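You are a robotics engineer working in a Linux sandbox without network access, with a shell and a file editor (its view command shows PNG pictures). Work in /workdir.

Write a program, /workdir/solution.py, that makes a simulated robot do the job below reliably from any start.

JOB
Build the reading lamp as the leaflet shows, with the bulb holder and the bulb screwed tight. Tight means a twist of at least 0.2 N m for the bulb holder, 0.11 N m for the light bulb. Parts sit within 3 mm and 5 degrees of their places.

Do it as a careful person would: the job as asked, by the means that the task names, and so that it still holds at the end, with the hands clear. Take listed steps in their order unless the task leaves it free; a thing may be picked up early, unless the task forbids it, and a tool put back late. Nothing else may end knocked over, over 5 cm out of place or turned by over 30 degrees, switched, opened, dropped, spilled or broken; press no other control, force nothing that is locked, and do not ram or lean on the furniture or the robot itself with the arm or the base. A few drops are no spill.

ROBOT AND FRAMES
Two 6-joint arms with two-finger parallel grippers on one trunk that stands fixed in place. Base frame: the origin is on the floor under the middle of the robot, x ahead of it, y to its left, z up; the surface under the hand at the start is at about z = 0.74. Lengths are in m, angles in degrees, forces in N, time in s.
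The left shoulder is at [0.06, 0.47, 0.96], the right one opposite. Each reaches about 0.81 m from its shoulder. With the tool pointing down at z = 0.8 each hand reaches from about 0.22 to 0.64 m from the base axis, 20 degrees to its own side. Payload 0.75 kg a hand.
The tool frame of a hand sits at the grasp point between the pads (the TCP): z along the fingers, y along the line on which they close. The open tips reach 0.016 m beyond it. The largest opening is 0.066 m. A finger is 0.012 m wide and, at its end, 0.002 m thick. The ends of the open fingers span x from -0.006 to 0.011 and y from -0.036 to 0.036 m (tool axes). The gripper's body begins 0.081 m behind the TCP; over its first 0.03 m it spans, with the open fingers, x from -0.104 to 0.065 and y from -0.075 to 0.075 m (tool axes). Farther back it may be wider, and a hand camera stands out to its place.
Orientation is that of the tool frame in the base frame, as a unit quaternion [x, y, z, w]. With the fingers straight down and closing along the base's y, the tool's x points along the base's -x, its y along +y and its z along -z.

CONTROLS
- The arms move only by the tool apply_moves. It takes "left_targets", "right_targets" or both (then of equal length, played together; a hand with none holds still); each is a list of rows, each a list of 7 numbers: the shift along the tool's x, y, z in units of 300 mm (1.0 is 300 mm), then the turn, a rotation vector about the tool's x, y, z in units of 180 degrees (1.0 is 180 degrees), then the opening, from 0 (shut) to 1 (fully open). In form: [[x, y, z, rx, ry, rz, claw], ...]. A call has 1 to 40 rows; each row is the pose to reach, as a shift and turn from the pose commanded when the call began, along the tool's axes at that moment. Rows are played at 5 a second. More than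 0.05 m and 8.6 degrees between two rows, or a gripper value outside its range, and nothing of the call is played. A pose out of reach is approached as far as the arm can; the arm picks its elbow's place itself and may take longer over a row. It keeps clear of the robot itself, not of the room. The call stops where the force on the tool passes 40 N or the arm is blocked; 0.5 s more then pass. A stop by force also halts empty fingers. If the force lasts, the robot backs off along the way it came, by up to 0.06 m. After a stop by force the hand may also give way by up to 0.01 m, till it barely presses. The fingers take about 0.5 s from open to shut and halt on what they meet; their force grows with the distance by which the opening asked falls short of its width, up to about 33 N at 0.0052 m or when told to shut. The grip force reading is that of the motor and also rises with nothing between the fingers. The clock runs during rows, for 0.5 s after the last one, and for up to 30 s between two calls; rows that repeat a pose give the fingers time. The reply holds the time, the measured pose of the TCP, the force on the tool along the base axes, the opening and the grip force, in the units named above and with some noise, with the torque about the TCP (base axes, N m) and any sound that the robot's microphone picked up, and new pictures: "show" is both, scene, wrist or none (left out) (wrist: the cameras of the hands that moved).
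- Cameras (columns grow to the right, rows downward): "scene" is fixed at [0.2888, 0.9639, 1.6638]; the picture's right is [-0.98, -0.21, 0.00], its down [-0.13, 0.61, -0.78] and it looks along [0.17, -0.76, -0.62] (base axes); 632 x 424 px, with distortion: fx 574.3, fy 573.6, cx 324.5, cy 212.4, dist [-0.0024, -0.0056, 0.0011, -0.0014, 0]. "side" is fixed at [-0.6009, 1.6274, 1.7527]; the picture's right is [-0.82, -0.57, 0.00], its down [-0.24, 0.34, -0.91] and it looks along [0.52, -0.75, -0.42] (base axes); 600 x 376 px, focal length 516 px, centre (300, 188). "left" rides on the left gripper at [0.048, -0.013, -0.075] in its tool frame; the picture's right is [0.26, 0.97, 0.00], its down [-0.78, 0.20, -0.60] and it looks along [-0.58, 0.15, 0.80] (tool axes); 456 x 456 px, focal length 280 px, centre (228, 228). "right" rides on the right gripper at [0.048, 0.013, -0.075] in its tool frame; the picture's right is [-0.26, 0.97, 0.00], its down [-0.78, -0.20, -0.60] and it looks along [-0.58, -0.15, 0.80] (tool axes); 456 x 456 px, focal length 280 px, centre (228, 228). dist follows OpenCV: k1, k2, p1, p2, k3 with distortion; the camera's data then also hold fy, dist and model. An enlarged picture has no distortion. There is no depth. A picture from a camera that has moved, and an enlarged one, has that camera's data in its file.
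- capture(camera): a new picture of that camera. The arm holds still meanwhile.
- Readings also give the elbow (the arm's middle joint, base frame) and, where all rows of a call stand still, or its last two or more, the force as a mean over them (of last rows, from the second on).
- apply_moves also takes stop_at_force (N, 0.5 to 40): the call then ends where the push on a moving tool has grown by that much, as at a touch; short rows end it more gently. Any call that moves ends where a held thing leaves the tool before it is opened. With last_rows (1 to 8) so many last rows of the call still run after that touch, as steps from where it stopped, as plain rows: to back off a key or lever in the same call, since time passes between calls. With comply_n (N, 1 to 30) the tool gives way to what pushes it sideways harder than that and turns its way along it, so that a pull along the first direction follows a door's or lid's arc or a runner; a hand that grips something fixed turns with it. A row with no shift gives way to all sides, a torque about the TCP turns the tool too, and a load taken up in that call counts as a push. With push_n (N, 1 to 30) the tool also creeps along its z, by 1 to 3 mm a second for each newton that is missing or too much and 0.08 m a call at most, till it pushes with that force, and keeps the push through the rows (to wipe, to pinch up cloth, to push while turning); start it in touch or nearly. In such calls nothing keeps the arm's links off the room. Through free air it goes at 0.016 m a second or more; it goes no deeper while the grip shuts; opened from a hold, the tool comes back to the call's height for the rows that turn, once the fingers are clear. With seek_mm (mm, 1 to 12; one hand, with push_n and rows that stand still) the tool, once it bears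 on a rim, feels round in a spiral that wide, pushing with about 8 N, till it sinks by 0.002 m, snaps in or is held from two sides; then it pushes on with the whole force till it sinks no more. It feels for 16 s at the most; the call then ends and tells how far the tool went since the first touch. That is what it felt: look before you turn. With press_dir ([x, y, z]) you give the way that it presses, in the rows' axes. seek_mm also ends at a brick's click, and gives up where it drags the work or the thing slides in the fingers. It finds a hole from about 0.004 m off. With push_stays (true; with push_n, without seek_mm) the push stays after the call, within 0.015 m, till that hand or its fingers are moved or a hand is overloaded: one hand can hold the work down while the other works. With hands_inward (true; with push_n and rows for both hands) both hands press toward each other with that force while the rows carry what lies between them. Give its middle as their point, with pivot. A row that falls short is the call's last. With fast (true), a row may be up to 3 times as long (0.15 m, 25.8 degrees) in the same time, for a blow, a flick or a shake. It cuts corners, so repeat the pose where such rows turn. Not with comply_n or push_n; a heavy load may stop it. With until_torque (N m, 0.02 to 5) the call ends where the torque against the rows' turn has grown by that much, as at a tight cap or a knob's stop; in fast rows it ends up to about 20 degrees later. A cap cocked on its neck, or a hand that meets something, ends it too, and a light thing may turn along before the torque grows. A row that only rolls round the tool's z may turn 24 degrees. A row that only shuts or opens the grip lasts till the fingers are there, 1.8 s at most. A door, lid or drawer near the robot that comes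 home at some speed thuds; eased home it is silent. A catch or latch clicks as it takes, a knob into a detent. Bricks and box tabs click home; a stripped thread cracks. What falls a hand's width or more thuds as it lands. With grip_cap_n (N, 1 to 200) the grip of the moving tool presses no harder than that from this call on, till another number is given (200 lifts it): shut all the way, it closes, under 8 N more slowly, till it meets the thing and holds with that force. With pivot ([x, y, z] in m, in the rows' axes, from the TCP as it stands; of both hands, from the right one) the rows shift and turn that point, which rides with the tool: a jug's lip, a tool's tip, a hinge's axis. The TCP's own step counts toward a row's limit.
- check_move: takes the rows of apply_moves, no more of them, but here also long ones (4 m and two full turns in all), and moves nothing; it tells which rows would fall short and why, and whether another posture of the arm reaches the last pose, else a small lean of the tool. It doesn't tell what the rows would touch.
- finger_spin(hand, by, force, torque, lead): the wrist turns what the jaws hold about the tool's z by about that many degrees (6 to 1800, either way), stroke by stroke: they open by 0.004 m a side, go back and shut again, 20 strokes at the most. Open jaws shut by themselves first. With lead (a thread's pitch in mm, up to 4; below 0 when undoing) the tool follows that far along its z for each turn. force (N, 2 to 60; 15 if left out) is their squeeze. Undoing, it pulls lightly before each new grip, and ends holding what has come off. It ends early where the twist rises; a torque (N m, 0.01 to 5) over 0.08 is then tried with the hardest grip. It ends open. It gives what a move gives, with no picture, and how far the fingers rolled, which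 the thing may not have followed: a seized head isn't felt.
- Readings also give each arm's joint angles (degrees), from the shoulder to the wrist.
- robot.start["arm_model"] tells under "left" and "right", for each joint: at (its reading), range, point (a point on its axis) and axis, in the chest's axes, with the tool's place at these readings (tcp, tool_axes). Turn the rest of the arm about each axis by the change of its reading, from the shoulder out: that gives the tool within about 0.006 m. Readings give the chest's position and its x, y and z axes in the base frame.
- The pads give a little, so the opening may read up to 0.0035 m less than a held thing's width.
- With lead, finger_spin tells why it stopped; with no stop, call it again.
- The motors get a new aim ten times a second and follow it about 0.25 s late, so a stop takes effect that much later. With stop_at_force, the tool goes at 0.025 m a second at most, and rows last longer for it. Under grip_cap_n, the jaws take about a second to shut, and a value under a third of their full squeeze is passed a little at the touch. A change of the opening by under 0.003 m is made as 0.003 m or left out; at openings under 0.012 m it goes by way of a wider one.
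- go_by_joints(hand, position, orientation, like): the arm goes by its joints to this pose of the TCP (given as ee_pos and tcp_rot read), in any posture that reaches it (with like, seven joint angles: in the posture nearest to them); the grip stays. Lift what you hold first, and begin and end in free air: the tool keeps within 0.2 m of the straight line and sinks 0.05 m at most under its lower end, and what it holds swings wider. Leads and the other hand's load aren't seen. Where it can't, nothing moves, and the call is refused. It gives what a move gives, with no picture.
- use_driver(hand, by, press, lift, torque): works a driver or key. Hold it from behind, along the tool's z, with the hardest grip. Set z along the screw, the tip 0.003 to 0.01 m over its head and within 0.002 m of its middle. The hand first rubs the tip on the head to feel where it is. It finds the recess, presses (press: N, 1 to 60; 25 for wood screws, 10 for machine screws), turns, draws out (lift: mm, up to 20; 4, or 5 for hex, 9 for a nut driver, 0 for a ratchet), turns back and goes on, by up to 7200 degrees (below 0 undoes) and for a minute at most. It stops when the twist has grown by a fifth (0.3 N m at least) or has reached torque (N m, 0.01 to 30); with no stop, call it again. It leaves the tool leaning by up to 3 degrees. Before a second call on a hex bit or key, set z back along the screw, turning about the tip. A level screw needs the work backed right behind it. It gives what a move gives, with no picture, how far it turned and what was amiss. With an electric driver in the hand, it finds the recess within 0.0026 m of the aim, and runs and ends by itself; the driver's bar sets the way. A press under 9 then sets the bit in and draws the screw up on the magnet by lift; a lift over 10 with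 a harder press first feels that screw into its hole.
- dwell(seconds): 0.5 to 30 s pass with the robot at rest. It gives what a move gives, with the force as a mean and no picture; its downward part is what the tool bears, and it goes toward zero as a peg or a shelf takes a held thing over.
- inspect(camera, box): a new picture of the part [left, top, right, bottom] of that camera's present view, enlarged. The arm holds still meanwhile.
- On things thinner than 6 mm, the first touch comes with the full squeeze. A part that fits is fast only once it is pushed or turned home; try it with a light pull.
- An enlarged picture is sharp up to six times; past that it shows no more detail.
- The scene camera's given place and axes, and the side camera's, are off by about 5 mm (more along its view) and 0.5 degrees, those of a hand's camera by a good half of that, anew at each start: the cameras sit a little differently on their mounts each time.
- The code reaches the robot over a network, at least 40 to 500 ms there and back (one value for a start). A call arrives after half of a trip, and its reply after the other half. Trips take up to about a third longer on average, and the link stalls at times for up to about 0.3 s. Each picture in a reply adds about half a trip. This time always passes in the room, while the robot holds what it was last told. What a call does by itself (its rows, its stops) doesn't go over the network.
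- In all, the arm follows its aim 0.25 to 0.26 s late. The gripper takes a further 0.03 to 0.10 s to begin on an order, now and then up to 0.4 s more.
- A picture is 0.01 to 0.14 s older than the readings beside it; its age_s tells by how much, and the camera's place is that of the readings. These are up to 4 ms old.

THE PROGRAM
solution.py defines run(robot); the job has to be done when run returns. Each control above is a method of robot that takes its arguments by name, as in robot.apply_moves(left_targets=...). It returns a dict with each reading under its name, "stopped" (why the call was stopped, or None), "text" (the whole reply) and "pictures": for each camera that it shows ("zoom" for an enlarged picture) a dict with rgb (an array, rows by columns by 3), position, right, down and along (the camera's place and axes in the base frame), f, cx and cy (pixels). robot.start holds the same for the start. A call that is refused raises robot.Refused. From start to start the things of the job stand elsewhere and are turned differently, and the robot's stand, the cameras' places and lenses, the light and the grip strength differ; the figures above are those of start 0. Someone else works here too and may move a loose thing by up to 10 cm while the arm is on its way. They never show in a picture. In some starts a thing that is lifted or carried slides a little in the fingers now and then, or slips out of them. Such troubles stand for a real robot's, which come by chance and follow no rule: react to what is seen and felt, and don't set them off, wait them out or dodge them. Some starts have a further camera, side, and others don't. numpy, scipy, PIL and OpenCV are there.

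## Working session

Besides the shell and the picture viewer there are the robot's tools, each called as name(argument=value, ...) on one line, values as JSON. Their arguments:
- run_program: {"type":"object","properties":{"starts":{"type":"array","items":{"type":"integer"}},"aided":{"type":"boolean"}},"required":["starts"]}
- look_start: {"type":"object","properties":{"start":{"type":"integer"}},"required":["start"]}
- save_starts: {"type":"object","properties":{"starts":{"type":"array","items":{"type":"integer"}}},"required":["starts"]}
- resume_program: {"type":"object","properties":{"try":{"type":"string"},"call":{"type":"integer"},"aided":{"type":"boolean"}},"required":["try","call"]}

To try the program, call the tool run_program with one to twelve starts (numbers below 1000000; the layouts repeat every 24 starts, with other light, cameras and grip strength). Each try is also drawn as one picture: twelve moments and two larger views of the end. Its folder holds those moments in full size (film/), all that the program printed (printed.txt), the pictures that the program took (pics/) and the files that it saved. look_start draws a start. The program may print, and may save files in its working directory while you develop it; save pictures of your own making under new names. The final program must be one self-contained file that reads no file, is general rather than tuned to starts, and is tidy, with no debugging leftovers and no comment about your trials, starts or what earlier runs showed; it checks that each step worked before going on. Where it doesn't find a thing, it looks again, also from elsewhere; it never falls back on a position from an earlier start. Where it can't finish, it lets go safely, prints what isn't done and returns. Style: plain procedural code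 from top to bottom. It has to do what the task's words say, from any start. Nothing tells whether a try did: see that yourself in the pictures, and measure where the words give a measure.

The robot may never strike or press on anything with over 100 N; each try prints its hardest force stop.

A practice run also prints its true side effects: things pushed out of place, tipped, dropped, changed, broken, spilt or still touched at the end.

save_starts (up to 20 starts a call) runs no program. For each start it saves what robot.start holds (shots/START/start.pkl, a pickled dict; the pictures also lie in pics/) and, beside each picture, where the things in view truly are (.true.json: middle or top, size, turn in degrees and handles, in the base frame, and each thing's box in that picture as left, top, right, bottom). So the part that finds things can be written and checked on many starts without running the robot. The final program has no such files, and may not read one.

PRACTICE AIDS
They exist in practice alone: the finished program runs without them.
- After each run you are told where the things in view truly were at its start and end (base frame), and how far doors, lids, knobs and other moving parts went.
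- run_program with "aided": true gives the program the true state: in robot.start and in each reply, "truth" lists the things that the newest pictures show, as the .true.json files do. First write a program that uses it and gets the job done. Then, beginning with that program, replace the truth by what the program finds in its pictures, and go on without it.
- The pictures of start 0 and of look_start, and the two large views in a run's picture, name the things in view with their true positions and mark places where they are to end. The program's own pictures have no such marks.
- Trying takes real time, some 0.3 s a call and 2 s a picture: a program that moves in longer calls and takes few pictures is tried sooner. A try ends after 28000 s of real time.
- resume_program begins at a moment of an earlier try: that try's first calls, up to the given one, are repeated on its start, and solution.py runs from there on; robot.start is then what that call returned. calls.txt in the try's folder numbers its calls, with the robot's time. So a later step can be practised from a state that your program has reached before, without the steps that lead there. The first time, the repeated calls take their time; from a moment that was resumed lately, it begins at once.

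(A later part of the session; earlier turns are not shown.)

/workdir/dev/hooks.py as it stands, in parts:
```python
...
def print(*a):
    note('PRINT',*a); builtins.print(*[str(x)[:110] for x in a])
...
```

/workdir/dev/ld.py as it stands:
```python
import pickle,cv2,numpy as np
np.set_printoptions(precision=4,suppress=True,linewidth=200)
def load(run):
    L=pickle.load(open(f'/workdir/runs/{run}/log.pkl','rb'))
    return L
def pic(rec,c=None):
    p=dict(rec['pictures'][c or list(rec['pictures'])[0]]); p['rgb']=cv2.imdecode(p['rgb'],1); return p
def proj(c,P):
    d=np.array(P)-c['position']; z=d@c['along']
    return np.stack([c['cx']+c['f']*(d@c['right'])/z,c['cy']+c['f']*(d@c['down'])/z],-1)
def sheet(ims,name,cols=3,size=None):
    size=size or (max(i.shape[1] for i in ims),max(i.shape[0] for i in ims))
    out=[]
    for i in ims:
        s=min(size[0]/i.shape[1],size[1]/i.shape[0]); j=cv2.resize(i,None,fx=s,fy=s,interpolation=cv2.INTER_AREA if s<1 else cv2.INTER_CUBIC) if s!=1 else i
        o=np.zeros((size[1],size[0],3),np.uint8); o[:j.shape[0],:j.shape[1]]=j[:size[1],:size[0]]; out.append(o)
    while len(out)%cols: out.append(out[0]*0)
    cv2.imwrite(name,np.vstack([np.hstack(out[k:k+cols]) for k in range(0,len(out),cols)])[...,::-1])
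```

```bash
cd /workdir; sed -n '/===== drum/,/===== ring/p' runs/044_start109/notes.txt | cut -c1-210 | grep -v "lost\|studied" | head -50; sed -n '/===== drum/,/===== ring/p' runs/044_start109/notes.txt | grep -c studied
```

```text
  #543 ===== drum
  #549 refit drum 0.7268 [0.6657 0.1541 0.7494] [-0.0023  0.      0.0034] [0. 0. 1.]
  #551 refit drum 0.7059 [0.6662 0.1542 0.7489] [ 0.0005  0.0001 -0.0005] [0. 0. 1.]
  #562 held drum 0.6859 [ 0.0006 -0.001  -0.0001] tilt [0.1488 0.2029] 0.0426
  #566 PRINT DROP drum 3 [([0.597, 0.096, 0.761], 28)]
  #566 PRINT Looking again, as dropped for practice.
  #566 MISHAP drum empty 0.0657 [0.522  0.0212 0.9197] t 1036.2
  #570 TRUE {'name': 'marble drum', 'centre': [0.597, 0.096, 0.761], 'yaw': -13.0, 'tilt': 28, 'foot_top_z': [0.738, 0.783]}
  #570 TRUE {'name': 'lamp foot', 'centre': [0.298, -0.094, 0.823], 'yaw': -99.0, 'tilt': 0, 'foot_top_z': [0.74, 0.907]}
  #603 found drum [0.522  0.0212 0.746 ] [0.4381 0.023  0.746 ] 0.2547
  #624 found drum [0.522  0.0212 0.746 ] [0.3927 0.1668 0.746 ] 0.2808
  #666 found drum [0.522  0.0212 0.746 ] [0.6016 0.0936 0.746 ] 0.3147
  #702 found drum [0.522  0.0212 0.746 ] [0.7766 0.2328 0.746 ] 0.3249
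  #717 found drum [0.522  0.0212 0.746 ] [0.6042 0.0891 0.746 ] 0.3645
  #742 [stopped] go_by_joints stopped (left hand): the force on the tool passed its limit at 40 N (the readings are from after the stop); the commanded pose is now the measured one
  #742 PRINT Looking again, as the left arm stopped (left hand): the force on the tool passed its limit at 40 N (the readings are from after the stop); the commanded pose is now the measured one.
  #742 MISHAP drum empty 0.0657 [0.5811 0.3624 0.9252] t 1389.3
  #746 TRUE {'name': 'marble drum', 'centre': [0.597, 0.096, 0.761], 'yaw': -13.0, 'tilt': 28, 'foot_top_z': [0.738, 0.783]}
  #746 TRUE {'name': 'lamp foot', 'centre': [0.298, -0.094, 0.823], 'yaw': -99.0, 'tilt': 0, 'foot_top_z': [0.74, 0.907]}
  #779 found drum [0.522  0.0212 0.746 ] [0.4381 0.023  0.746 ] 0.2548
  #800 found drum [0.522  0.0212 0.746 ] [0.3927 0.1668 0.746 ] 0.3103
  #842 found drum [0.522  0.0212 0.746 ] [0.6016 0.0936 0.746 ] 0.3164
  #884 found drum [0.522  0.0212 0.746 ] [0.7749 0.2328 0.746 ] 0.3181
  #905 found drum [0.522  0.0212 0.746 ] [0.6042 0.0891 0.746 ] 0.3732
  #926 found drum [0.522  0.0212 0.746 ] [0.7784 0.2311 0.746 ] 0.2801
  #930 [stopped] go_by_joints stopped (left hand): the force on the tool passed its limit at 40 N (the readings are from after the stop); the commanded pose is now the measured one
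  #930 PRINT Looking again, as the left arm stopped (left hand): the force on the tool passed its limit at 40 N (the readings are from after the stop); the commanded pose is now the measured one.
  #930 MISHAP drum empty 0.0657 [0.5856 0.3673 0.9269] t 1758.5
  #934 TRUE {'name': 'marble drum', 'centre': [0.597, 0.096, 0.761], 'yaw': -13.0, 'tilt': 28, 'foot_top_z': [0.738, 0.783]}
  #934 TRUE {'name': 'lamp foot', 'centre': [0.298, -0.094, 0.823], 'yaw': -99.0, 'tilt': 0, 'foot_top_z': [0.74, 0.907]}
  #967 found drum [0.522  0.0212 0.746 ] [0.4363 0.023  0.746 ] 0.2527
  #988 found drum [0.522  0.0212 0.746 ] [0.3927 0.1686 0.746 ] 0.2982
  #1030 found drum [0.522  0.0212 0.746 ] [0.6016 0.0936 0.746 ] 0.3229
  #1051 found drum [0.522  0.0212 0.746 ] [0.7631 0.0266 0.746 ] 0.4108
  #1072 found drum [0.522  0.0212 0.746 ] [0.7766 0.2311 0.746 ] 0.3002
  #1093 found drum [0.522  0.0212 0.746 ] [0.6059 0.0855 0.746 ] 0.3558
  #1114 found drum [0.522  0.0212 0.746 ] [0.7784 0.2311 0.746 ] 0.2713
  #1118 [stopped] go_by_joints stopped (left hand): the arm was blocked (hand on something outside); the commanded pose is now the measured one
  #1118 PRINT Looking again, as the left arm stopped (left hand): the arm was blocked (hand on something outside); the commanded pose is now the measured one.
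  #1118 MISHAP drum empty 0.0657 [0.5822 0.3635 0.9268] t 2139.2
  #1122 TRUE {'name': 'marble drum', 'centre': [0.597, 0.096, 0.761], 'yaw': -13.0, 'tilt': 28, 'foot_top_z': [0.738, 0.783]}
  #1122 TRUE {'name': 'lamp foot', 'centre': [0.298, -0.094, 0.823], 'yaw': -99.0, 'tilt': 0, 'foot_top_z': [0.74, 0.907]}
  #1155 found drum [0.522  0.0212 0.746 ] [0.4381 0.023  0.746 ] 0.2586
  #1176 found drum [0.522  0.0212 0.746 ] [0.3927 0.1686 0.746 ] 0.2962
  #1239 found drum [0.522  0.0212 0.746 ] [0.7667 0.0248 0.746 ] 0.4111
  #1254 found drum [0.522  0.0212 0.746 ] [0.7766 0.2328 0.746 ] 0.3141
  #1269 found drum [0.522  0.0212 0.746 ] [0.6042 0.0891 0.746 ] 0.3526
  #1290 found drum [0.522  0.0212 0.746 ] [0.7784 0.2311 0.746 ] 0.2698
  #1294 [stopped] go_by_joints stopped (left hand): the arm was blocked; the commanded pose is now the measured one
  #1294 PRINT Looking again, as the left arm stopped (left hand): the arm was blocked; the commanded pose is now the measured one.
96
```

```bash
cd /workdir; for s in 100 106 109 114; do echo == $s; sed -n '/===== holder/,/===== sleeve/p' runs/044_start$s/notes.txt | cut -c1-170 | grep -v "MISHAP\|'lamp foot'" | head -32; done
```

```text
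== 100
  #89 ===== holder
  #95 refit holder 0.5159 [ 0.5442 -0.4296  0.747 ] [-0.0003 -0.0004  0.001 ] [ 0. -0.  1.]
  #97 refit holder 0.6074 [ 0.5443 -0.4296  0.7468] [ 0.0001 -0.0001 -0.0002] [ 0. -0.  1.]
  #107 held holder 0.6792 [ 0.0017  0.0004 -0.0003] tilt [-0.2485  0.1661] 0.0249
  #111 PRINT DROP holder 8 [([0.445, -0.181, 0.753], 90)]
  #111 PRINT Looking again, as dropped for practice.
  #114 TRUE {'name': 'bulb holder', 'centre': [0.445, -0.181, 0.753], 'yaw': 138.0, 'tilt': 90, 'foot_top_z': [0.74, 0.766]}
  #117 lost 0.3173 [ 0.4595 -0.1704  0.757 ] [-0.766  -0.6428  0.    ]
  #123 studied holder [(0.53, array([0.76, 0.65, 0.01])), (0.53, array([0.76, 0.65, 0.01])), (0.53, array([0.76, 0.65, 0.01])), (0.33, array([-0.74, -0.65, -0.15]))] 0.13
  #126 refit holder 0.4314 [ 0.461  -0.1718  0.7587] [-0.0005 -0.0004  0.0045] [-0.7541 -0.6548 -0.0506]
  #128 refit holder 0.4584 [ 0.4622 -0.1716  0.7578] [ 0.0012  0.0001 -0.0009] [-0.7538 -0.6485 -0.1058]
  #135 held holder 0.7069 [-0.0021  0.0078 -0.0014] tilt [-35.3954 -44.978 ] 0.0252
  #135 upright 67.8038 58 [[ 37.  29. 116.   2. -21.   4.]
 [ 37.  53.  60.   2.  69.   4.]]
  #147 refit holder 0.4491 [ 0.4915 -0.1442  0.7413] [-0.0052 -0.0018  0.0013] [ 0. -0.  1.]
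  #149 refit holder 0.4989 [ 0.4917 -0.1443  0.7414] [ 0.0002 -0.0001  0.0001] [0. 0. 1.]
  #160 held holder 0.5295 [-0.      0.0005 -0.0003] tilt [ 0.0783 -0.4117] 0.0249
  #171 PRINT BACK holder [([0.538, -0.428, 0.763], 180)] 371.5
  #173 ===== sleeve
== 106
  #85 ===== holder
  #91 refit holder 0.5243 [ 0.5487 -0.4284  0.7486] [-0.0006  0.0001  0.0026] [ 0. -0.  1.]
  #93 refit holder 0.6059 [ 0.5488 -0.4286  0.7482] [ 0.0001 -0.0002 -0.0004] [ 0. -0.  1.]
  #100 held holder 0.7397 [-0.0002 -0.0015 -0.0001] tilt [0.0805 0.591 ] 0.0248
  #104 PRINT DROP holder 2 [([0.522, -0.372, 0.763], 0)]
  #104 PRINT Looking again, as dropped for practice.
  #107 TRUE {'name': 'bulb holder', 'centre': [0.522, -0.372, 0.763], 'yaw': 16.0, 'tilt': 0, 'foot_top_z': [0.746, 0.78]}
  #110 found holder [ 0.4914 -0.2893  0.746 ] [ 0.5307 -0.3678  0.746 ] 0.5186
  #110 lost 0.657 [ 0.6158 -0.3042  0.757 ] [-0.1736  0.9848  0.    ]
  #116 studied holder [(0.24, array([-0.12,  0.99,  0.01])), (0.23, array([-0.12,  0.99,  0.01])), (0.23, array([0.15, 0.99, 0.  ])), (0.22, array([ 0.13, -0.99, -0.04]))
  #116 lost 0.4697 [ 0.5079 -0.379   0.757 ] [0.5   0.866 0.   ]
  #122 studied holder [(0.5, array([ 0., -0.,  1.])), (0.22, array([-0.9 ,  0.28, -0.32])), (0.22, array([-0.9 , -0.34, -0.27])), (0.21, array([ 0.59, -0.8 , -0.08]))] 0.
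  #125 refit holder 0.5412 [ 0.5316 -0.3677  0.7472] [0.     0.0003 0.0005] [ 0. -0.  1.]
  #127 refit holder 0.248 [ 0.5186 -0.3765  0.7456] [-0.013  -0.0087 -0.0016] [ 0. -0.  1.]
  #127 PRINT Looking again, as the holder is no longer where it was seen.
  #131 TRUE {'name': 'bulb holder', 'centre': [0.522, -0.372, 0.763], 'yaw': 16.0, 'tilt': 0, 'foot_top_z': [0.746, 0.78]}
  #134 lost 0.4302 [ 0.4754 -0.4731  0.757 ] [-1.  0.  0.]
  #140 studied holder [(0.26, array([ 0.18, -0.96, -0.22])), (0.25, array([0.97, 0.16, 0.21])), (0.23, array([-0.96, -0.14, -0.25])), (0.22, array([-0.95, -0.17, -0.26]))
  #140 lost 0.3967 [ 0.5316 -0.3677  0.746 ] [0. 0. 1.]
  #146 studied holder [(0.44, array([ 0., -0.,  1.])), (0.25, array([-0.51,  0.85, -0.1 ])), (0.23, array([-0.85, -0.48, -0.21])), (0.23, array([ 0.09, -0.95,  0.3 ]))] 0
  #149 refit holder 0.5516 [ 0.5318 -0.3677  0.7473] [0.0003 0.0005 0.0007] [ 0. -0.  1.]
  #151 refit holder 0.2817 [ 0.5194 -0.3779  0.7466] [-0.0124 -0.0102 -0.0007] [ 0. -0.  1.]
  #151 PRINT Looking again, as the holder is no longer where it was seen.
  #155 TRUE {'name': 'bulb holder', 'centre': [0.522, -0.372, 0.763], 'yaw': 16.0, 'tilt': 0, 'foot_top_z': [0.746, 0.78]}
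  #158 lost 0.3896 [ 0.4756 -0.473   0.757 ] [-1.  0.  0.]
  #164 studied holder [(0.29, array([-0.98, -0.13, -0.13])), (0.26, array([0.97, 0.14, 0.21])), (0.25, array([ 0.18, -0.95, -0.26])), (0.23, array([-0.96, -0.13, -0.25]))
  #164 lost 0.3888 [ 0.5105 -0.3565  0.757 ] [ 0.9397 -0.342   0.    ]
  #170 studied holder [(0.5, array([ 0., -0.,  1.])), (0.29, array([-0.96, -0.16, -0.24])), (0.24, array([ 0.23,  0.97, -0.03])), (0.24, array([0.99, 0.06, 0.12]))] 0.5
  #173 refit holder 0.5341 [ 0.5317 -0.3678  0.7469] [0.0002 0.0002 0.    ] [ 0. -0.  1.]
  #175 refit holder 0.244 [ 0.5187 -0.3768  0.7455] [-0.013  -0.009  -0.0014] [ 0. -0.  1.]
  #175 PRINT Looking again, as the holder is no longer where it was seen.
  #179 TRUE {'name': 'bulb holder', 'centre': [0.522, -0.372, 0.763], 'yaw': 16.0, 'tilt': 0, 'foot_top_z': [0.746, 0.78]}
== 109
  #89 ===== holder
  #95 refit holder 0.5387 [ 0.542  -0.4535  0.7478] [-0.0003  0.0004  0.0018] [ 0. -0.  1.]
  #97 refit holder 0.6005 [ 0.5419 -0.4538  0.7477] [-0.0001 -0.0003 -0.0001] [ 0. -0.  1.]
  #103 held holder 0.7106 [ 0.0004 -0.001  -0.0001] tilt [-0.1069  0.8022] 0.0248
  #107 PRINT DROP holder 8 [([0.466, -0.206, 0.753], 90)]
  #107 PRINT Looking again, as dropped for practice.
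  #110 TRUE {'name': 'bulb holder', 'centre': [0.466, -0.206, 0.753], 'yaw': 107.0, 'tilt': 90, 'foot_top_z': [0.737, 0.769]}
  #113 lost 0.5123 [ 0.4506 -0.215   0.757 ] [0.9397 0.342  0.    ]
  #119 studied holder [(0.54, array([0.96, 0.27, 0.02])), (0.54, array([0.96, 0.27, 0.02])), (0.54, array([0.96, 0.27, 0.02])), (0.43, array([-0.96, -0.27, -0.06]))] 0.17
  #122 refit holder 0.3554 [ 0.4854 -0.2059  0.7625] [-0.0006 -0.0012  0.0096] [-0.9493 -0.268  -0.1643]
  #122 PRINT Looking again, as the holder is no longer where it was seen.
  #126 TRUE {'name': 'bulb holder', 'centre': [0.466, -0.206, 0.753], 'yaw': 107.0, 'tilt': 90, 'foot_top_z': [0.737, 0.769]}
  #129 lost 0.4976 [ 0.4539 -0.2158  0.757 ] [0.9397 0.342  0.    ]
  #135 studied holder [(0.53, array([0.96, 0.27, 0.01])), (0.53, array([0.96, 0.27, 0.01])), (0.53, array([0.96, 0.27, 0.01])), (0.46, array([-0.96, -0.28, -0.01]))] 0.16
  #138 refit holder 0.3358 [ 0.4856 -0.2059  0.7627] [-0.0004 -0.0013  0.0103] [-0.9488 -0.2683 -0.1666]
  #138 PRINT Looking again, as the holder is no longer where it was seen.
  #142 TRUE {'name': 'bulb holder', 'centre': [0.466, -0.206, 0.753], 'yaw': 107.0, 'tilt': 90, 'foot_top_z': [0.737, 0.769]}
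  #145 lost 0.5392 [ 0.4522 -0.2158  0.757 ] [0.9397 0.342  0.    ]
  #151 studied holder [(0.53, array([0.96, 0.27, 0.02])), (0.53, array([0.96, 0.27, 0.02])), (0.53, array([0.96, 0.27, 0.02])), (0.37, array([-0.96, -0.26, -0.07]))] 0.17
  #154 refit holder 0.3756 [ 0.4855 -0.2059  0.7622] [-0.0007 -0.001   0.0095] [-0.9502 -0.266  -0.1624]
  #154 PRINT Looking again, as the holder is no longer where it was seen.
  #158 TRUE {'name': 'bulb holder', 'centre': [0.466, -0.206, 0.753], 'yaw': 107.0, 'tilt': 90, 'foot_top_z': [0.737, 0.769]}
  #161 lost 0.5045 [ 0.4524 -0.2161  0.757 ] [0.9397 0.342  0.    ]
  #167 studied holder [(0.55, array([0.96, 0.27, 0.02])), (0.55, array([0.96, 0.27, 0.02])), (0.55, array([0.96, 0.27, 0.02])), (0.48, array([-0.96, -0.27, -0.01]))] 0.16
  #170 refit holder 0.3757 [ 0.4856 -0.2058  0.7615] [-0.0006 -0.001   0.0091] [-0.9517 -0.2669 -0.1519]
  #170 PRINT Looking again, as the holder is no longer where it was seen.
  #174 TRUE {'name': 'bulb holder', 'centre': [0.466, -0.206, 0.753], 'yaw': 107.0, 'tilt': 90, 'foot_top_z': [0.737, 0.769]}
  #175 PRINT LOST holder [([0.466, -0.206, 0.753], 90)]
  #177 ===== sleeve
== 114
  #89 ===== holder
  #95 refit holder 0.5349 [ 0.5289 -0.3989  0.7467] [-0.0004 -0.0002  0.0007] [ 0. -0.  1.]
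  #97 refit holder 0.5675 [ 0.5289 -0.3988  0.7465] [ 0.      0.0001 -0.0001] [ 0. -0.  1.]
  #105 held holder 0.7115 [ 0.      0.0001 -0.0003] tilt [0.0055 0.2154] 0.0245
  #109 PRINT DROP holder 4 [([0.512, -0.271, 0.759], 90)]
  #109 PRINT Looking again, as dropped for practice.
  #112 TRUE {'name': 'bulb holder', 'centre': [0.512, -0.271, 0.759], 'yaw': -64.0, 'tilt': 90, 'foot_top_z': [0.741, 0.777]}
  #115 lost 0.4011 [ 0.4946 -0.2757  0.757 ] [0.9397 0.342  0.    ]
  #121 studied holder [(0.49, array([0.9 , 0.44, 0.01])), (0.49, array([0.9 , 0.44, 0.01])), (0.4, array([-0.9 , -0.41, -0.11])), (0.4, array([-0.91, -0.41, -0.11]))] 0.1
  #124 end -1 0.6348 43.4138 41.054 0.1904
  #127 refit sleeve 0.6424 [ 0.5405 -0.2999  0.7458] [ 0.0007 -0.0004 -0.0002] [-0. -0.  1.]
  #129 refit sleeve 0.6001 [ 0.5404 -0.2996  0.7458] [-0.0001  0.0003  0.    ] [-0. -0.  1.]
  #136 held sleeve 0.6346 [-0.     -0.0002  0.0001] tilt [-0.2338 -0.0413] 0.049
  #144 PRINT Looking again, as the sleeve stood in the way of the holder.
  #147 TRUE {'name': 'bulb holder', 'centre': [0.512, -0.271, 0.759], 'yaw': -64.0, 'tilt': 90, 'foot_top_z': [0.741, 0.777]}
  #150 lost 0.5937 [ 0.4948 -0.2737  0.757 ] [0.9397 0.342  0.    ]
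  #156 studied holder [(0.51, array([0.9 , 0.43, 0.01])), (0.51, array([0.9 , 0.43, 0.01])), (0.33, array([-0.9 , -0.42, -0.14])), (0.33, array([ 0.42, -0.89, -0.2 ]))] 0
  #159 end -1 0.5881 42.2207 40.0023 0.1764
  #162 refit holder 0.4929 [ 0.4947 -0.2761  0.7643] [0.0001 0.0002 0.0056] [0.8975 0.4408 0.0147]
  #164 refit holder 0.5046 [ 0.4933 -0.2765  0.7625] [-0.0014 -0.0004 -0.0018] [ 0.9014  0.43   -0.0511]
  #171 held holder 0.6228 [-0.0004 -0.     -0.0001] tilt [51.8321 24.3252] 0.0248
  #171 upright 80.4536 52 [[ 36.  28. 114.   0. -13.  -3.]
 [ 36.  50.  66.   0.  64.  -3.]]
  #183 refit holder 0.5756 [ 0.4835 -0.1511  0.7408] [-0.0066 -0.0036  0.0008] [ 0. -0.  1.]
  #185 refit holder 0.6661 [ 0.4832 -0.1513  0.7409] [-0.0003 -0.0002  0.0001] [0. 0. 1.]
  #191 held holder 0.7361 [-0.0006  0.0008  0.0008] tilt [-0.1711  0.1567] 0.0248
  #199 PRINT BACK holder [([0.531, -0.403, 0.763], 0)] 436.4
  #201 ===== sleeve
```

```bash
cd /workdir/dev; sed -n '/#71[0-9] /,/#746/p' ../runs/044_start109/notes.txt | cut -c1-150; python3 - <<'E'
from ld import *
L={r['n']:r for r in load('044_start109')}
for n in range(736,745):
    r=L[n]; print(n,r['tag'],r['args'].get('position'),r['left_ee_pos'],r['left_joint angles'],r['left_elbow'],r['left_wrist_force'],r['stopped'])
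ims=[pic(L[n]) for n in (738,741,746) if L[n]['pictures']]
st=L[0]['pictures']
sheet([p['rgb'] for p in ims]+[pic(L[0],c)['rgb'] for c in st if c in('scene','side')],'a.png',2,(760,510))
E
```

```text
  #714 studied drum [(0.34, array([ 0.11,  0.95, -0.29])), (0.34, array([-0.11, -0.95,  0.29])), (0.33, array([ 0.11,  0.95, -0.29])), (0.33, array([-
  #714 lost 0.2343 [0.5171 0.3207 0.766 ] [0.5   0.866 0.   ]
  #717 found drum [0.522  0.0212 0.746 ] [0.6042 0.0891 0.746 ] 0.3645
  #717 lost 0.3701 [0.6042 0.0891 0.746 ] [0. 0. 1.]
  #723 studied drum [(0.28, array([-0.41,  0.86,  0.3 ])), (0.28, array([ 0.41, -0.86, -0.3 ])), (0.26, array([ 0.2 ,  0.97, -0.16])), (0.26, array([-
  #723 lost 0.3594 [0.5205 0.0951 0.766 ] [-0.1736  0.9848  0.    ]
  #729 studied drum [(0.32, array([-0.1 , -0.96,  0.28])), (0.32, array([ 0.1 ,  0.96, -0.28])), (0.32, array([-0.1 , -0.96,  0.28])), (0.32, array([ 
  #729 lost 0.3133 [0.6491 0.1027 0.766 ] [-0.1736 -0.9848  0.    ]
  #735 studied drum [(0.32, array([ 0.1 ,  0.97, -0.23])), (0.32, array([-0.11, -0.97,  0.24])), (0.32, array([ 0.11,  0.97, -0.24])), (0.31, array([-
  #738 lost 0.3094 [0.6439 0.4073 0.766 ] [0.9397 0.342  0.    ]
  #742 [stopped] go_by_joints stopped (left hand): the force on the tool passed its limit at 40 N (the readings are from after the stop); the commande
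  #742 PRINT Looking again, as the left arm stopped (left hand): the force on the tool passed its limit at 40 N (the readings are from after the stop)
  #742 MISHAP drum empty 0.0657 [0.5811 0.3624 0.9252] t 1389.3
  #746 TRUE {'name': 'marble drum', 'centre': [0.597, 0.096, 0.761], 'yaw': -13.0, 'tilt': 28, 'foot_top_z': [0.738, 0.783]}
736 go_by_joints [0.5001559874911122, 0.26126441994585803, 0.953983865688065] [0.5002, 0.2613, 0.9337] [12.9, 21.9, 0.0, 90.9, 36.7, 61.9, 20.6] [0.2229, 0.433, 1.2159] [12.1, -3.0, -2.8] None
737 dwell None [0.4998, 0.2611, 0.9341] [12.8, 21.8, 0.0, 91.0, 37.0, 62.0, 20.7] [0.2229, 0.433, 1.2159] [11.1, -3.1, -2.4] None
738 capture None [0.4998, 0.2611, 0.9341] [12.8, 21.8, 0.0, 91.0, 37.0, 62.0, 20.7] [0.2229, 0.433, 1.2159] [11.1, -3.1, -2.4] None
739 go_by_joints [0.6106506096758042, 0.4124968700148083, 0.9552133663915938] [0.6097, 0.4064, 0.9534] [4.6, 47.5, 0.0, 36.2, 5.7, 98.2, 2.0] [0.3211, 0.449, 1.1189] [-19.4, 0.6, -2.8] None
740 dwell None [0.6086, 0.4086, 0.9515] [4.5, 47.9, 0.0, 35.8, 5.4, 98.8, 1.9] [0.322, 0.4487, 1.1169] [-22.7, -1.3, -2.2] None
741 inspect None [0.6086, 0.4086, 0.9515] [4.5, 47.9, 0.0, 35.8, 5.4, 98.8, 1.9] [0.322, 0.4487, 1.1169] [-22.7, -1.3, -2.2] None
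742 go_by_joints [0.5806442333254983, 0.45953300629134197, 0.9515730105860873] [0.5757, 0.3678, 0.9312] [0.3, 31.3, 0.0, 74.7, 31.9, 70.2, 11.7] [0.267, 0.4688, 1.1859] [-3.2, -0.2, 1.8] stopped (left hand): the force on the tool passed its limit at 40 N (the readings are from after the stop); the commanded pose is now the measured one
743 apply_moves None [0.5762, 0.3677, 0.9311] [0.3, 31.3, 0.0, 74.7, 32.0, 70.0, 11.7] [0.267, 0.4688, 1.1859] [-2.1, -0.4, 1.7] None
744 apply_moves None [0.5699, 0.3698, 0.9436] [-0.1, 30.5, 0.0, 73.6, 31.7, 73.6, 11.6] [0.2631, 0.47, 1.1881] [10.2, -5.0, -1.9] None
```

View /workdir/dev/a.png

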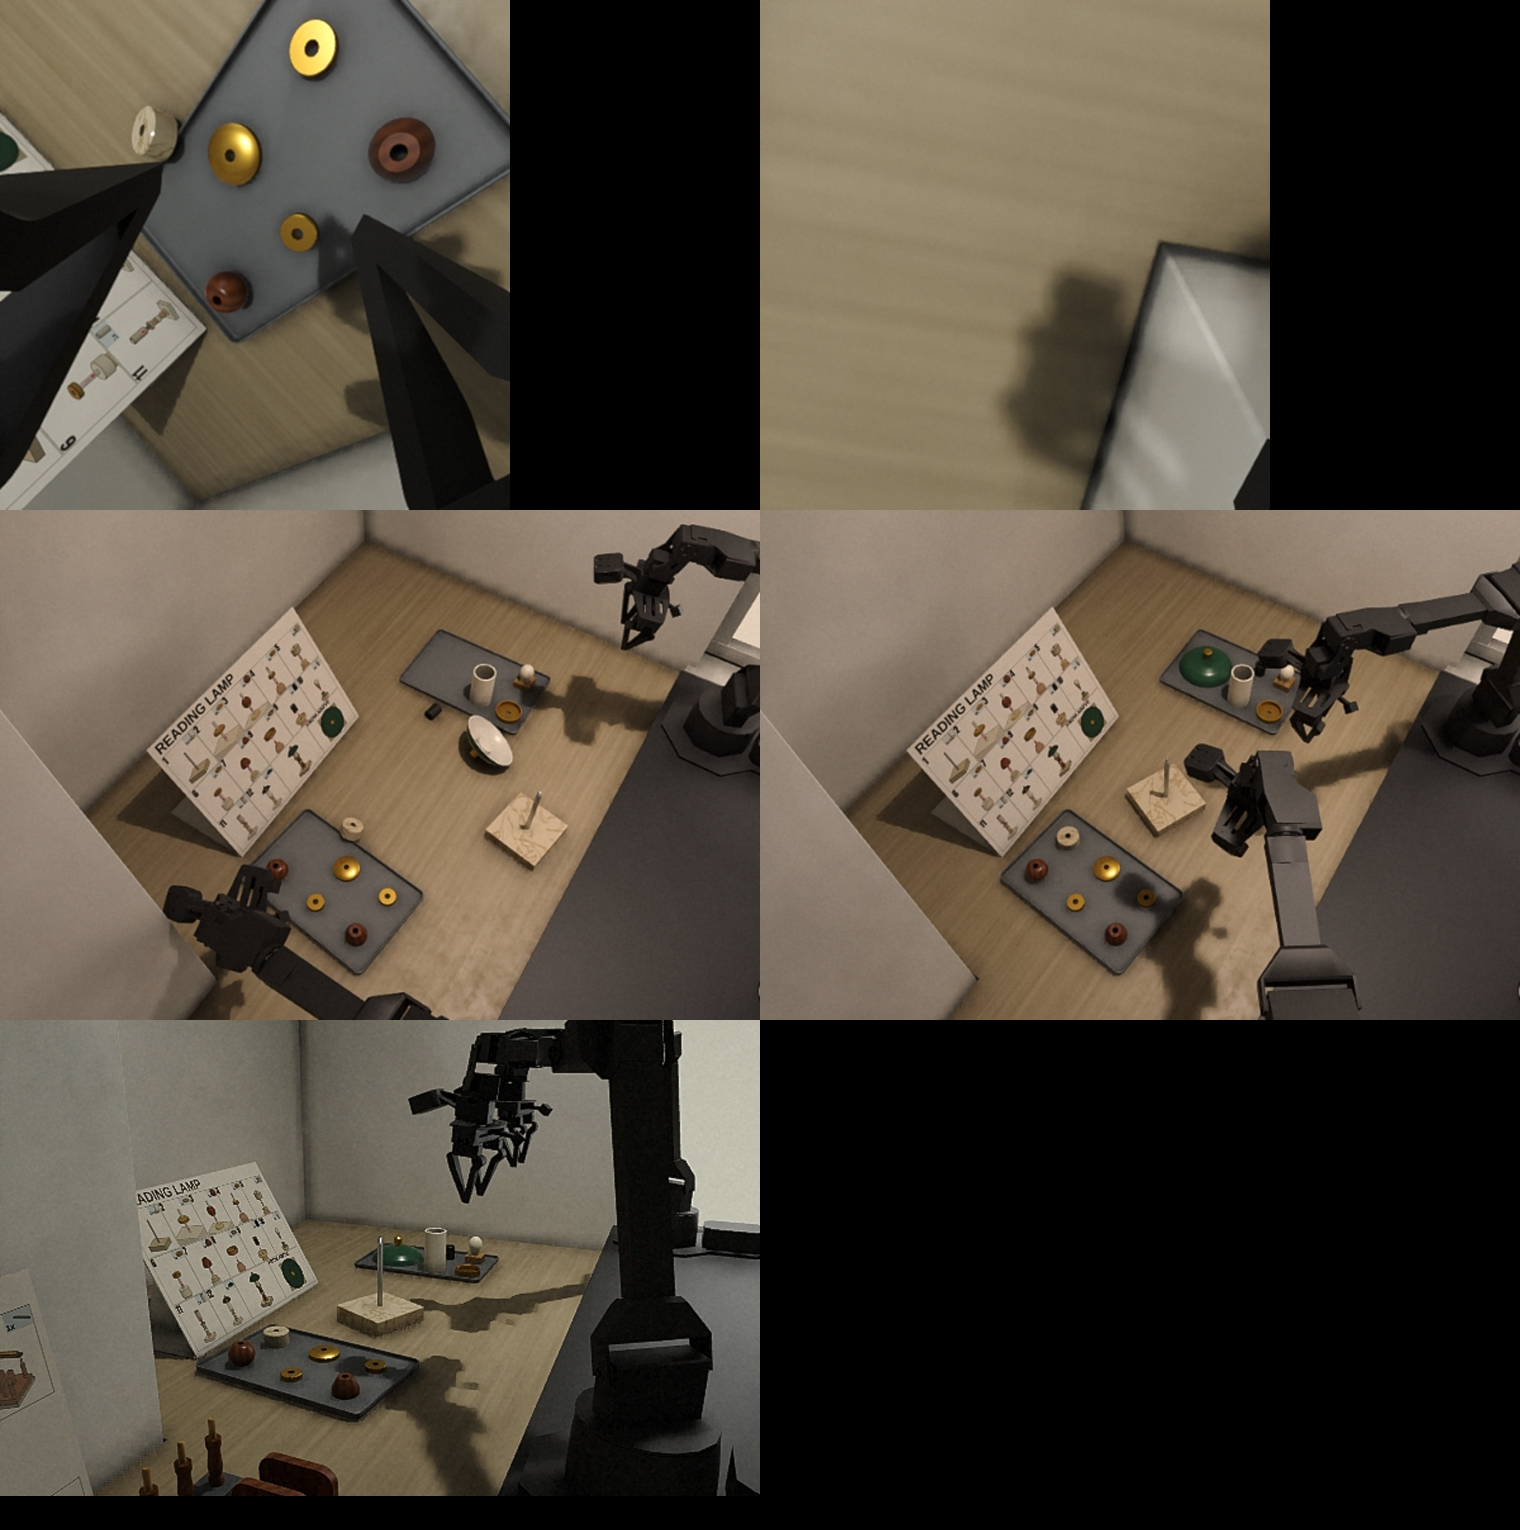

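```bash
cd /workdir/dev; ls ../shots/0/pics; python3 - <<'E'
from ld import *
ims=[]
for s in range(0,24,2):
    st=pickle.load(open(f'/workdir/shots/{s}/start.pkl','rb')); c=st['pictures']['scene']; im=np.clip(c['rgb']*1.3,0,255).astype(np.uint8).copy()
    c={k:np.array(v) if k in('position','right','down','along') else v for k,v in c.items()}
    def line(a,b,col):
        u=proj(c,np.array([a,b])).astype(int); cv2.line(im,tuple(map(int,u[0])),tuple(map(int,u[1])),col,1,cv2.LINE_AA)
    for y in (.45,.5): line([.3,y,.74],[1,y,.74],(255,0,0))
    for y in (-.7,-.8): line([.2,y,.74],[1,y,.74],(0,0,255))
    for x in (.55,.6): line([x,.3,.74],[x,.6,.74],(0,255,0))
    line([.78,-.4,.74],[.78,.4,.74],(0,255,255))
    ims.append(im)
sheet(ims,'a.png',3,(632,424))
E
```

```text
000_left.json
000_left.png
000_left.true.json
000_right.json
000_right.png
000_right.true.json
000_scene.json
000_scene.png
000_scene.true.json
000_side.json
000_side.png
000_side.true.json
```

View /workdir/dev/a.png

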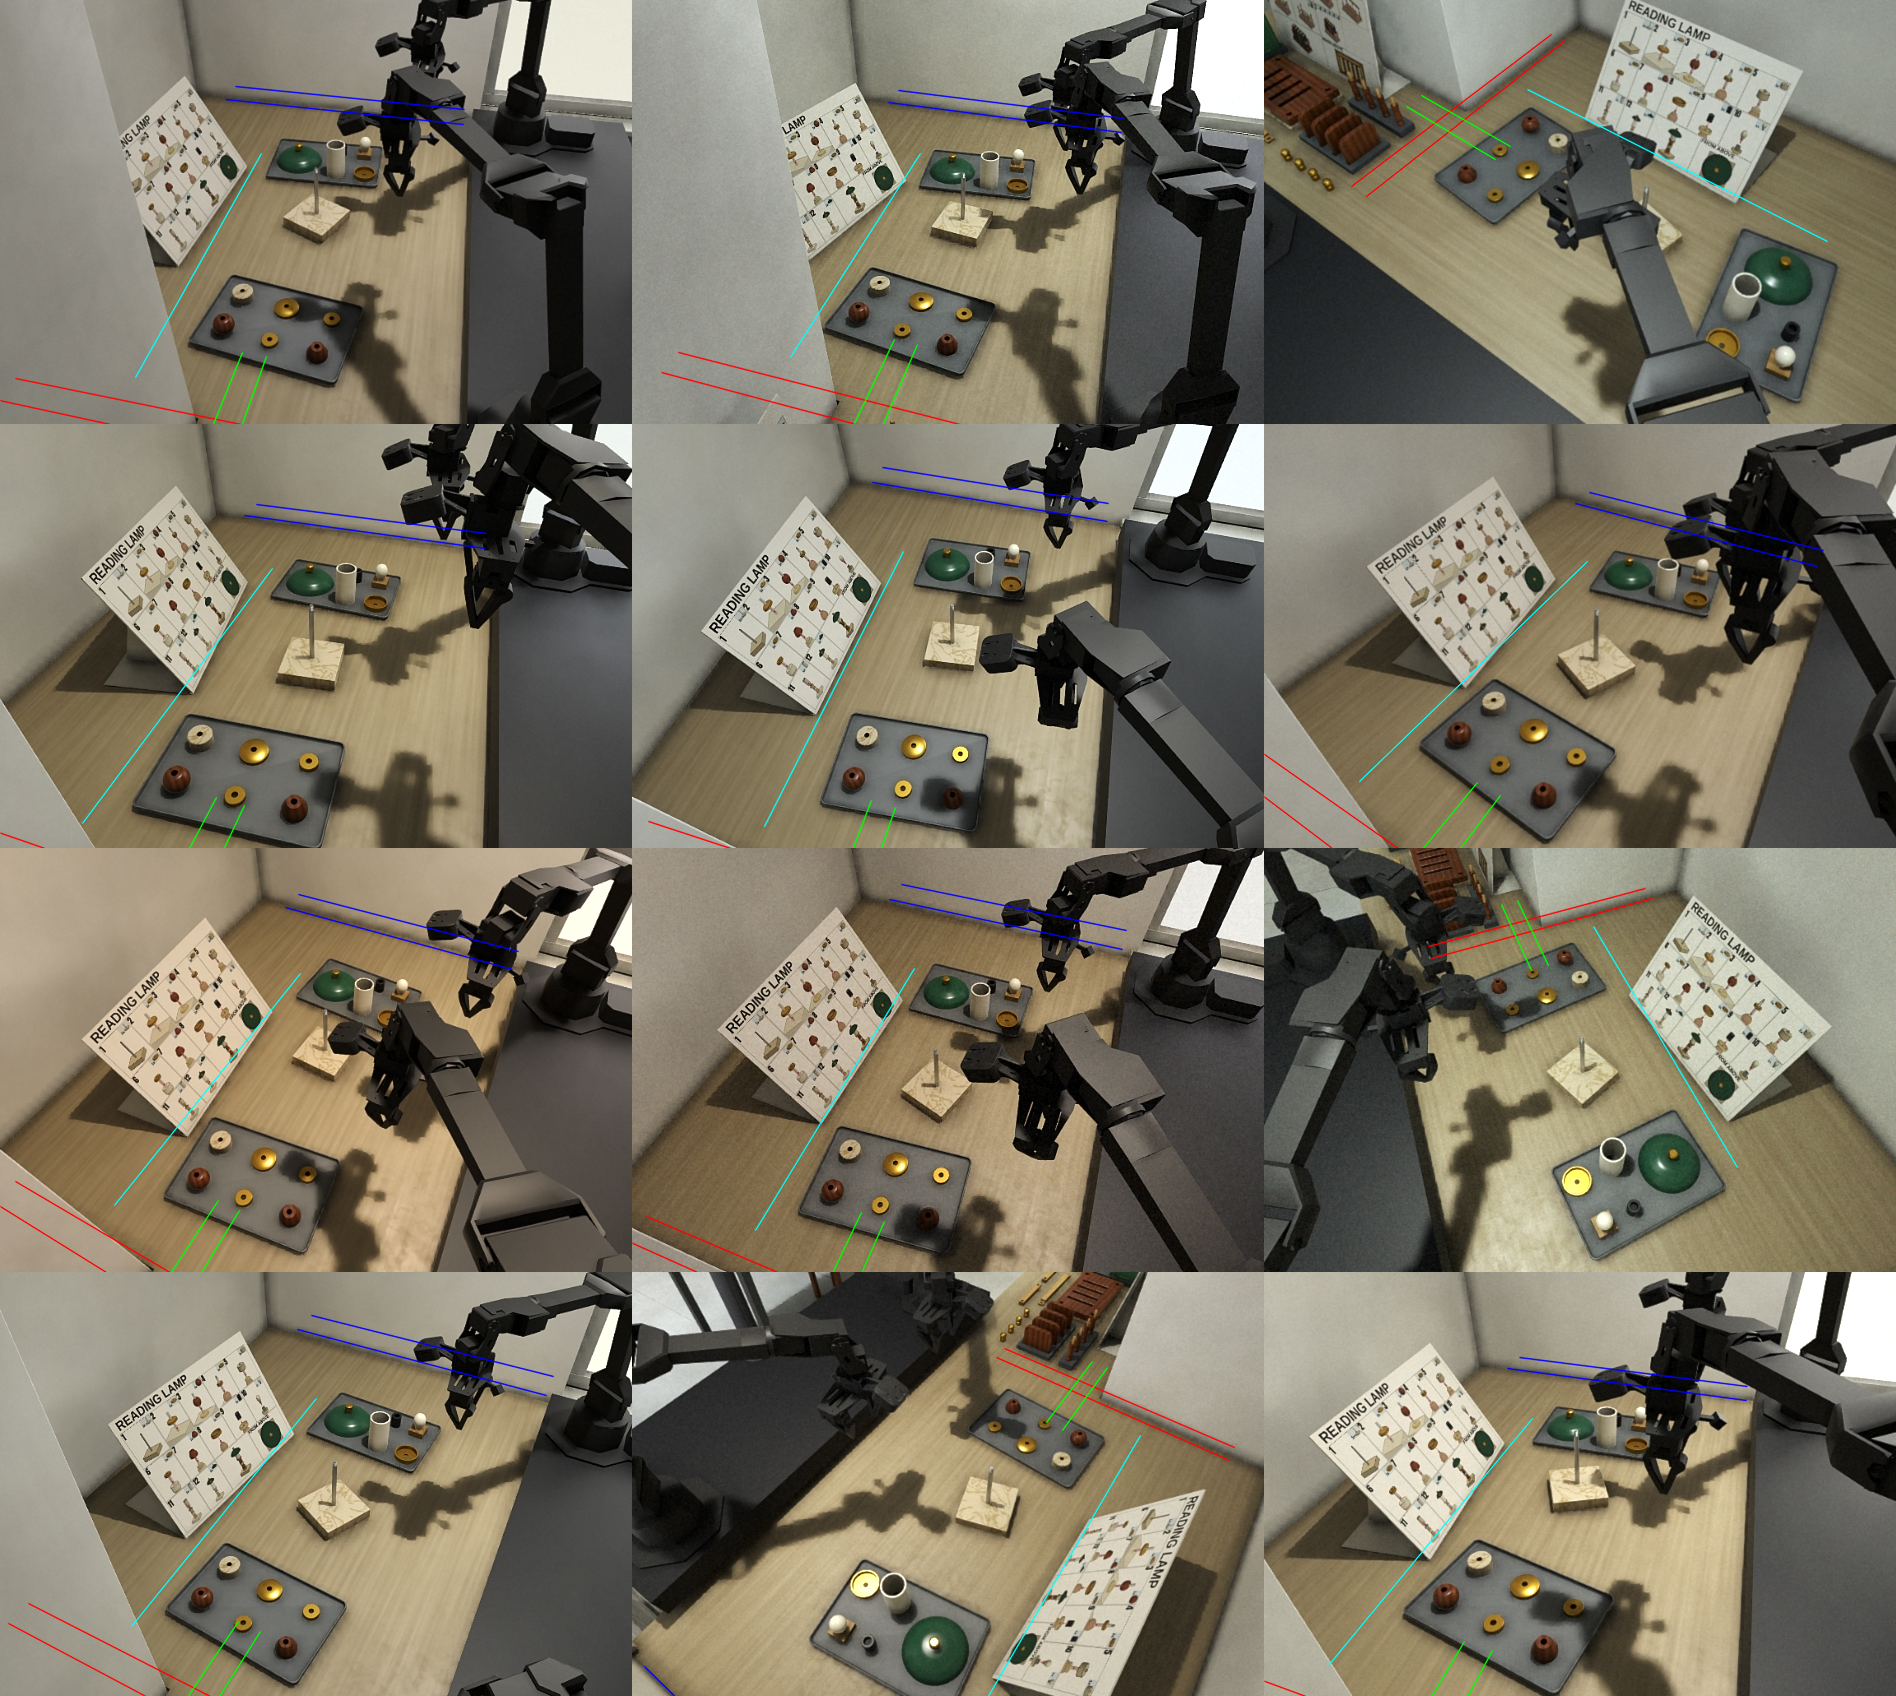

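```bash
cd /workdir/dev; sed -n '/===== sleeve/,/===== dish/p' ../runs/044_start100/notes.txt | cut -c1-150 | grep -v "lamp foot" | head -24; sed -n '/===== bulb/,/===== shade/p' ../runs/044_start100/notes.txt | cut -c1-150 | grep -v "lamp foot\|lost\|studied" | tail -12; python3 - <<'E'
from ld import *
L={r['n']:r for r in load('044_start106')}
ims=[pic(L[n])['rgb'] for n in (125,127)]
L={r['n']:r for r in load('044_start100')}
for n in range(190,232):
    r=L[n]
    if r['tag']!='dwell': print(n,r['tag'],r['right_ee_pos'],r['right_joint angles'],'OUT' if 'out of reach' in r['text'] else '')
    if 'out of reach' in r['text']: print(r['text'][:400]); break
ims+=[pic(L[k])['rgb'] for k in range(n-8,n+6) if L[k]['pictures']][-4:]
sheet(ims,'a.png',3,(500,440))
E
```

```text
  #173 ===== sleeve
  #179 refit sleeve 0.6122 [ 0.5336 -0.3301  0.7464] [ 0.0003 -0.0002  0.0004] [-0. -0.  1.]
  #181 refit sleeve 0.576 [ 0.5335 -0.33    0.7461] [-0.0001  0.0002 -0.0002] [-0. -0.  1.]
  #192 held sleeve 0.6468 [-0.0002  0.0003 -0.    ] tilt [-0.0432 -0.1655] 0.0487
  #196 PRINT DROP sleeve 5 [([0.226, -0.211, 0.765], 90)]
  #196 PRINT Looking again, as dropped for practice.
  #196 MISHAP sleeve empty 0.0655 [ 0.4087 -0.1718  0.9876] t 410.4
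  #199 TRUE {'name': 'opal sleeve', 'centre': [0.226, -0.211, 0.765], 'yaw': 156.0, 'tilt': 90, 'foot_top_z': [0.731, 0.8]}
  #202 lost 0.4638 [ 0.4483 -0.1572  0.746 ] [0. 0. 1.]
  #208 studied sleeve [(0.31, array([ 0.52, -0.84, -0.14])), (0.31, array([-0.52,  0.84,  0.14])), (0.23, array([ 0.68, -0.73, -0.11])), (0.23, array(
  #208 lost 0.4228 [ 0.39   -0.3878  0.769 ] [-0.1736  0.9848  0.    ]
  #214 studied sleeve [(0.25, array([ 0.23, -0.97, -0.05])), (0.25, array([-0.23,  0.97,  0.05])), (0.2, array([ 0.5 , -0.86, -0.06])), (0.2, array([-
  #214 lost 0.3789 [ 0.468  -0.1177  0.769 ] [ 0.5   -0.866  0.   ]
  #220 studied sleeve [(0.27, array([ 0.51, -0.86, -0.1 ])), (0.26, array([-0.51,  0.86,  0.1 ])), (0.24, array([-0.64,  0.76,  0.12])), (0.24, array(
  #223 lost 0.5182 [ 0.3276 -0.3945  0.769 ] [0.9397 0.342  0.    ]
  #229 studied sleeve [(0.24, array([ 0.2 , -0.98, -0.04])), (0.23, array([-0.2 ,  0.98,  0.04])), (0.21, array([-0.51,  0.86,  0.05])), (0.21, array(
  #229 lost 0.4558 [ 0.5436 -0.2837  0.769 ] [-0.1736  0.9848  0.    ]
  #235 studied sleeve [(0.26, array([ 0.22, -0.96, -0.15])), (0.26, array([-0.22,  0.96,  0.15])), (0.24, array([-0.43,  0.9 ,  0.11])), (0.2, array([
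  #235 lost 0.4056 [ 0.3422 -0.4882  0.769 ] [0.9397 0.342  0.    ]
  #241 studied sleeve [(0.27, array([0.26, 0.96, 0.1 ])), (0.27, array([-0.26, -0.96, -0.1 ])), (0.22, array([ 0.16, -0.99, -0.02])), (0.22, array([-0
  #244 found sleeve [ 0.4087 -0.1718  0.746 ] [ 0.5025 -0.1926  0.746 ] 0.2632
  #244 lost 0.4127 [ 0.4705 -0.193   0.769 ] [-0.766  -0.6428  0.    ]
  #250 studied sleeve [(0.29, array([ 0.14, -0.98, -0.11])), (0.29, array([-0.14,  0.98,  0.11])), (0.26, array([-0.5 ,  0.86,  0.08])), (0.25, array(
  #250 lost 0.3849 [ 0.1657 -0.1929  0.769 ] [ 0.9397 -0.342   0.    ]
  #608 PRINT Looking again, as dropped for practice.
  #608 MISHAP bulb empty 0.0661 [ 0.3851 -0.2031  0.9638] t 1075.3
  #611 TRUE {'name': 'light bulb', 'centre': [0.377, -0.166, 0.753], 'yaw': 88.0, 'tilt': 80, 'foot_top_z': [0.725, 0.78]}
  #614 found bulb [ 0.3851 -0.2031  0.75  ] [ 0.3923 -0.1924  0.75  ] 0.437
  #623 refit bulb 0.5654 [ 0.4101 -0.1621  0.7498] [0.0003 0.0005 0.    ] [-0.9719 -0.1582  0.1743]
  #625 refit bulb 0.5508 [ 0.4096 -0.1621  0.7471] [-0.0006  0.     -0.0027] [-0.9601 -0.1645  0.226 ]
  #631 held bulb 0.6524 [0.0004 0.001  0.0006] tilt [-55.8241  -7.9776] 0.0293
  #631 upright 109.6345 61 [[ 37.  30. 116.   2. -25.   4.]
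 [ 37.  45.  73.   2.  63.   4.]]
  #642 held bulb 0.3074 [-0.0074  0.0006  0.0086] tilt [-0.9784 -4.2325] 0.0293
  #650 PRINT BACK bulb [([0.464, -0.44, 0.778], 89)] 1170.3
  #652 ===== shade
190 apply_moves [0.5329, -0.3282, 0.8187] [15.9, 38.4, 0.0, 79.3, 2.1, 63.7, 4.1] 
191 apply_moves [0.5331, -0.3283, 0.8498] [15.9, 35.7, 0.0, 77.7, 2.0, 68.0, 4.2] 
192 inspect [0.5331, -0.3283, 0.8498] [15.9, 35.7, 0.0, 77.7, 2.0, 68.0, 4.2] 
193 apply_moves [0.5327, -0.3288, 0.9429] [15.9, 30.1, 0.0, 68.9, 1.9, 82.5, 4.1] 
194 apply_moves [0.4064, -0.1713, 0.9859] [39.9, 21.4, 0.0, 74.7, 2.0, 85.6, 3.8] 
196 capture [0.4048, -0.1714, 0.9864] [40.0, 21.2, 0.0, 75.0, 2.0, 85.6, 3.8] 
197 apply_moves [0.4046, -0.1715, 0.9865] [40.0, 21.1, 0.0, 75.0, 2.0, 85.6, 3.8] 
198 apply_moves [0.405, -0.1711, 1.0184] [40.0, 20.7, 0.0, 69.6, 2.0, 91.3, 3.9] 
199 capture [0.405, -0.1711, 1.0184] [40.0, 20.7, 0.0, 69.6, 2.0, 91.3, 3.9] 
200 go_by_joints [0.3491, -0.1982, 1.032] [42.2, 8.6, 0.0, 84.5, 2.0, 88.9, 6.0] 
202 capture [0.3477, -0.1988, 1.0316] [42.3, 8.4, 0.0, 84.8, 2.0, 88.8, 6.1] 
203 go_by_joints [0.4112, -0.1729, 0.9717] [39.4, 22.0, 0.0, 76.5, 2.0, 82.8, 5.1] 
205 inspect [0.4123, -0.172, 0.9709] [39.4, 22.3, 0.0, 76.2, 2.0, 82.8, 5.1] 
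206 go_by_joints [0.4472, -0.1942, 0.9898] [34.7, 24.4, 0.0, 69.3, 1.8, 86.9, -74.4] 
208 inspect [0.4474, -0.1942, 0.99] [34.7, 24.4, 0.0, 69.2, 1.8, 87.0, -74.5] 
209 go_by_joints [0.3469, -0.3409, 0.9386] [23.1, -2.2, 0.0, 116.6, 1.9, 67.6, 5.4] 
211 inspect [0.3465, -0.3416, 0.9384] [23.0, -2.3, 0.0, 116.8, 1.9, 67.5, 5.5] 
212 go_by_joints [0.3698, -0.3763, 0.9581] [15.7, -2.2, 0.0, 112.6, 1.9, 71.2, -76.8] 
214 inspect [0.3701, -0.3763, 0.9584] [15.7, -2.2, 0.0, 112.5, 1.9, 71.2, -76.8] 
215 go_by_joints [0.457, -0.1726, 0.9472] [36.0, 30.0, 0.0, 68.3, 2.0, 82.4, 4.8] 
217 inspect [0.4574, -0.1722, 0.9475] [36.1, 30.1, 0.0, 68.1, 2.0, 82.5, 4.9] 
218 go_by_joints [0.4892, -0.1958, 0.9658] [31.8, 32.5, 0.0, 60.4, 1.9, 87.6, -74.1] 
220 inspect [0.4897, -0.1962, 0.966] [31.8, 32.5, 0.0, 60.3, 1.9, 87.6, -74.2] 
221 go_by_joints [0.443, -0.3454, 1.0315] [17.1, 9.8, 0.0, 83.0, 2.0, 89.1, 6.1] 
223 capture [0.4426, -0.3455, 1.0314] [17.0, 9.8, 0.0, 83.0, 2.0, 89.2, 6.2] 
224 go_by_joints [0.3382, -0.3764, 0.9385] [17.4, -5.9, 0.0, 120.8, 1.9, 67.2, 6.0] 
226 inspect [0.3379, -0.3763, 0.9381] [17.5, -5.9, 0.0, 120.9, 1.8, 67.1, 6.0] 
227 go_by_joints [0.3576, -0.4119, 0.9574] [9.9, -5.9, 0.0, 116.8, 1.9, 70.6, -76.7] 
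229 inspect [0.3579, -0.412, 0.9577] [9.9, -5.9, 0.0, 116.8, 1.8, 70.6, -76.7] 
230 go_by_joints [0.499, -0.2441, 0.9471] [26.4, 29.6, 0.0, 69.0, 2.0, 82.3, 4.5] 
```

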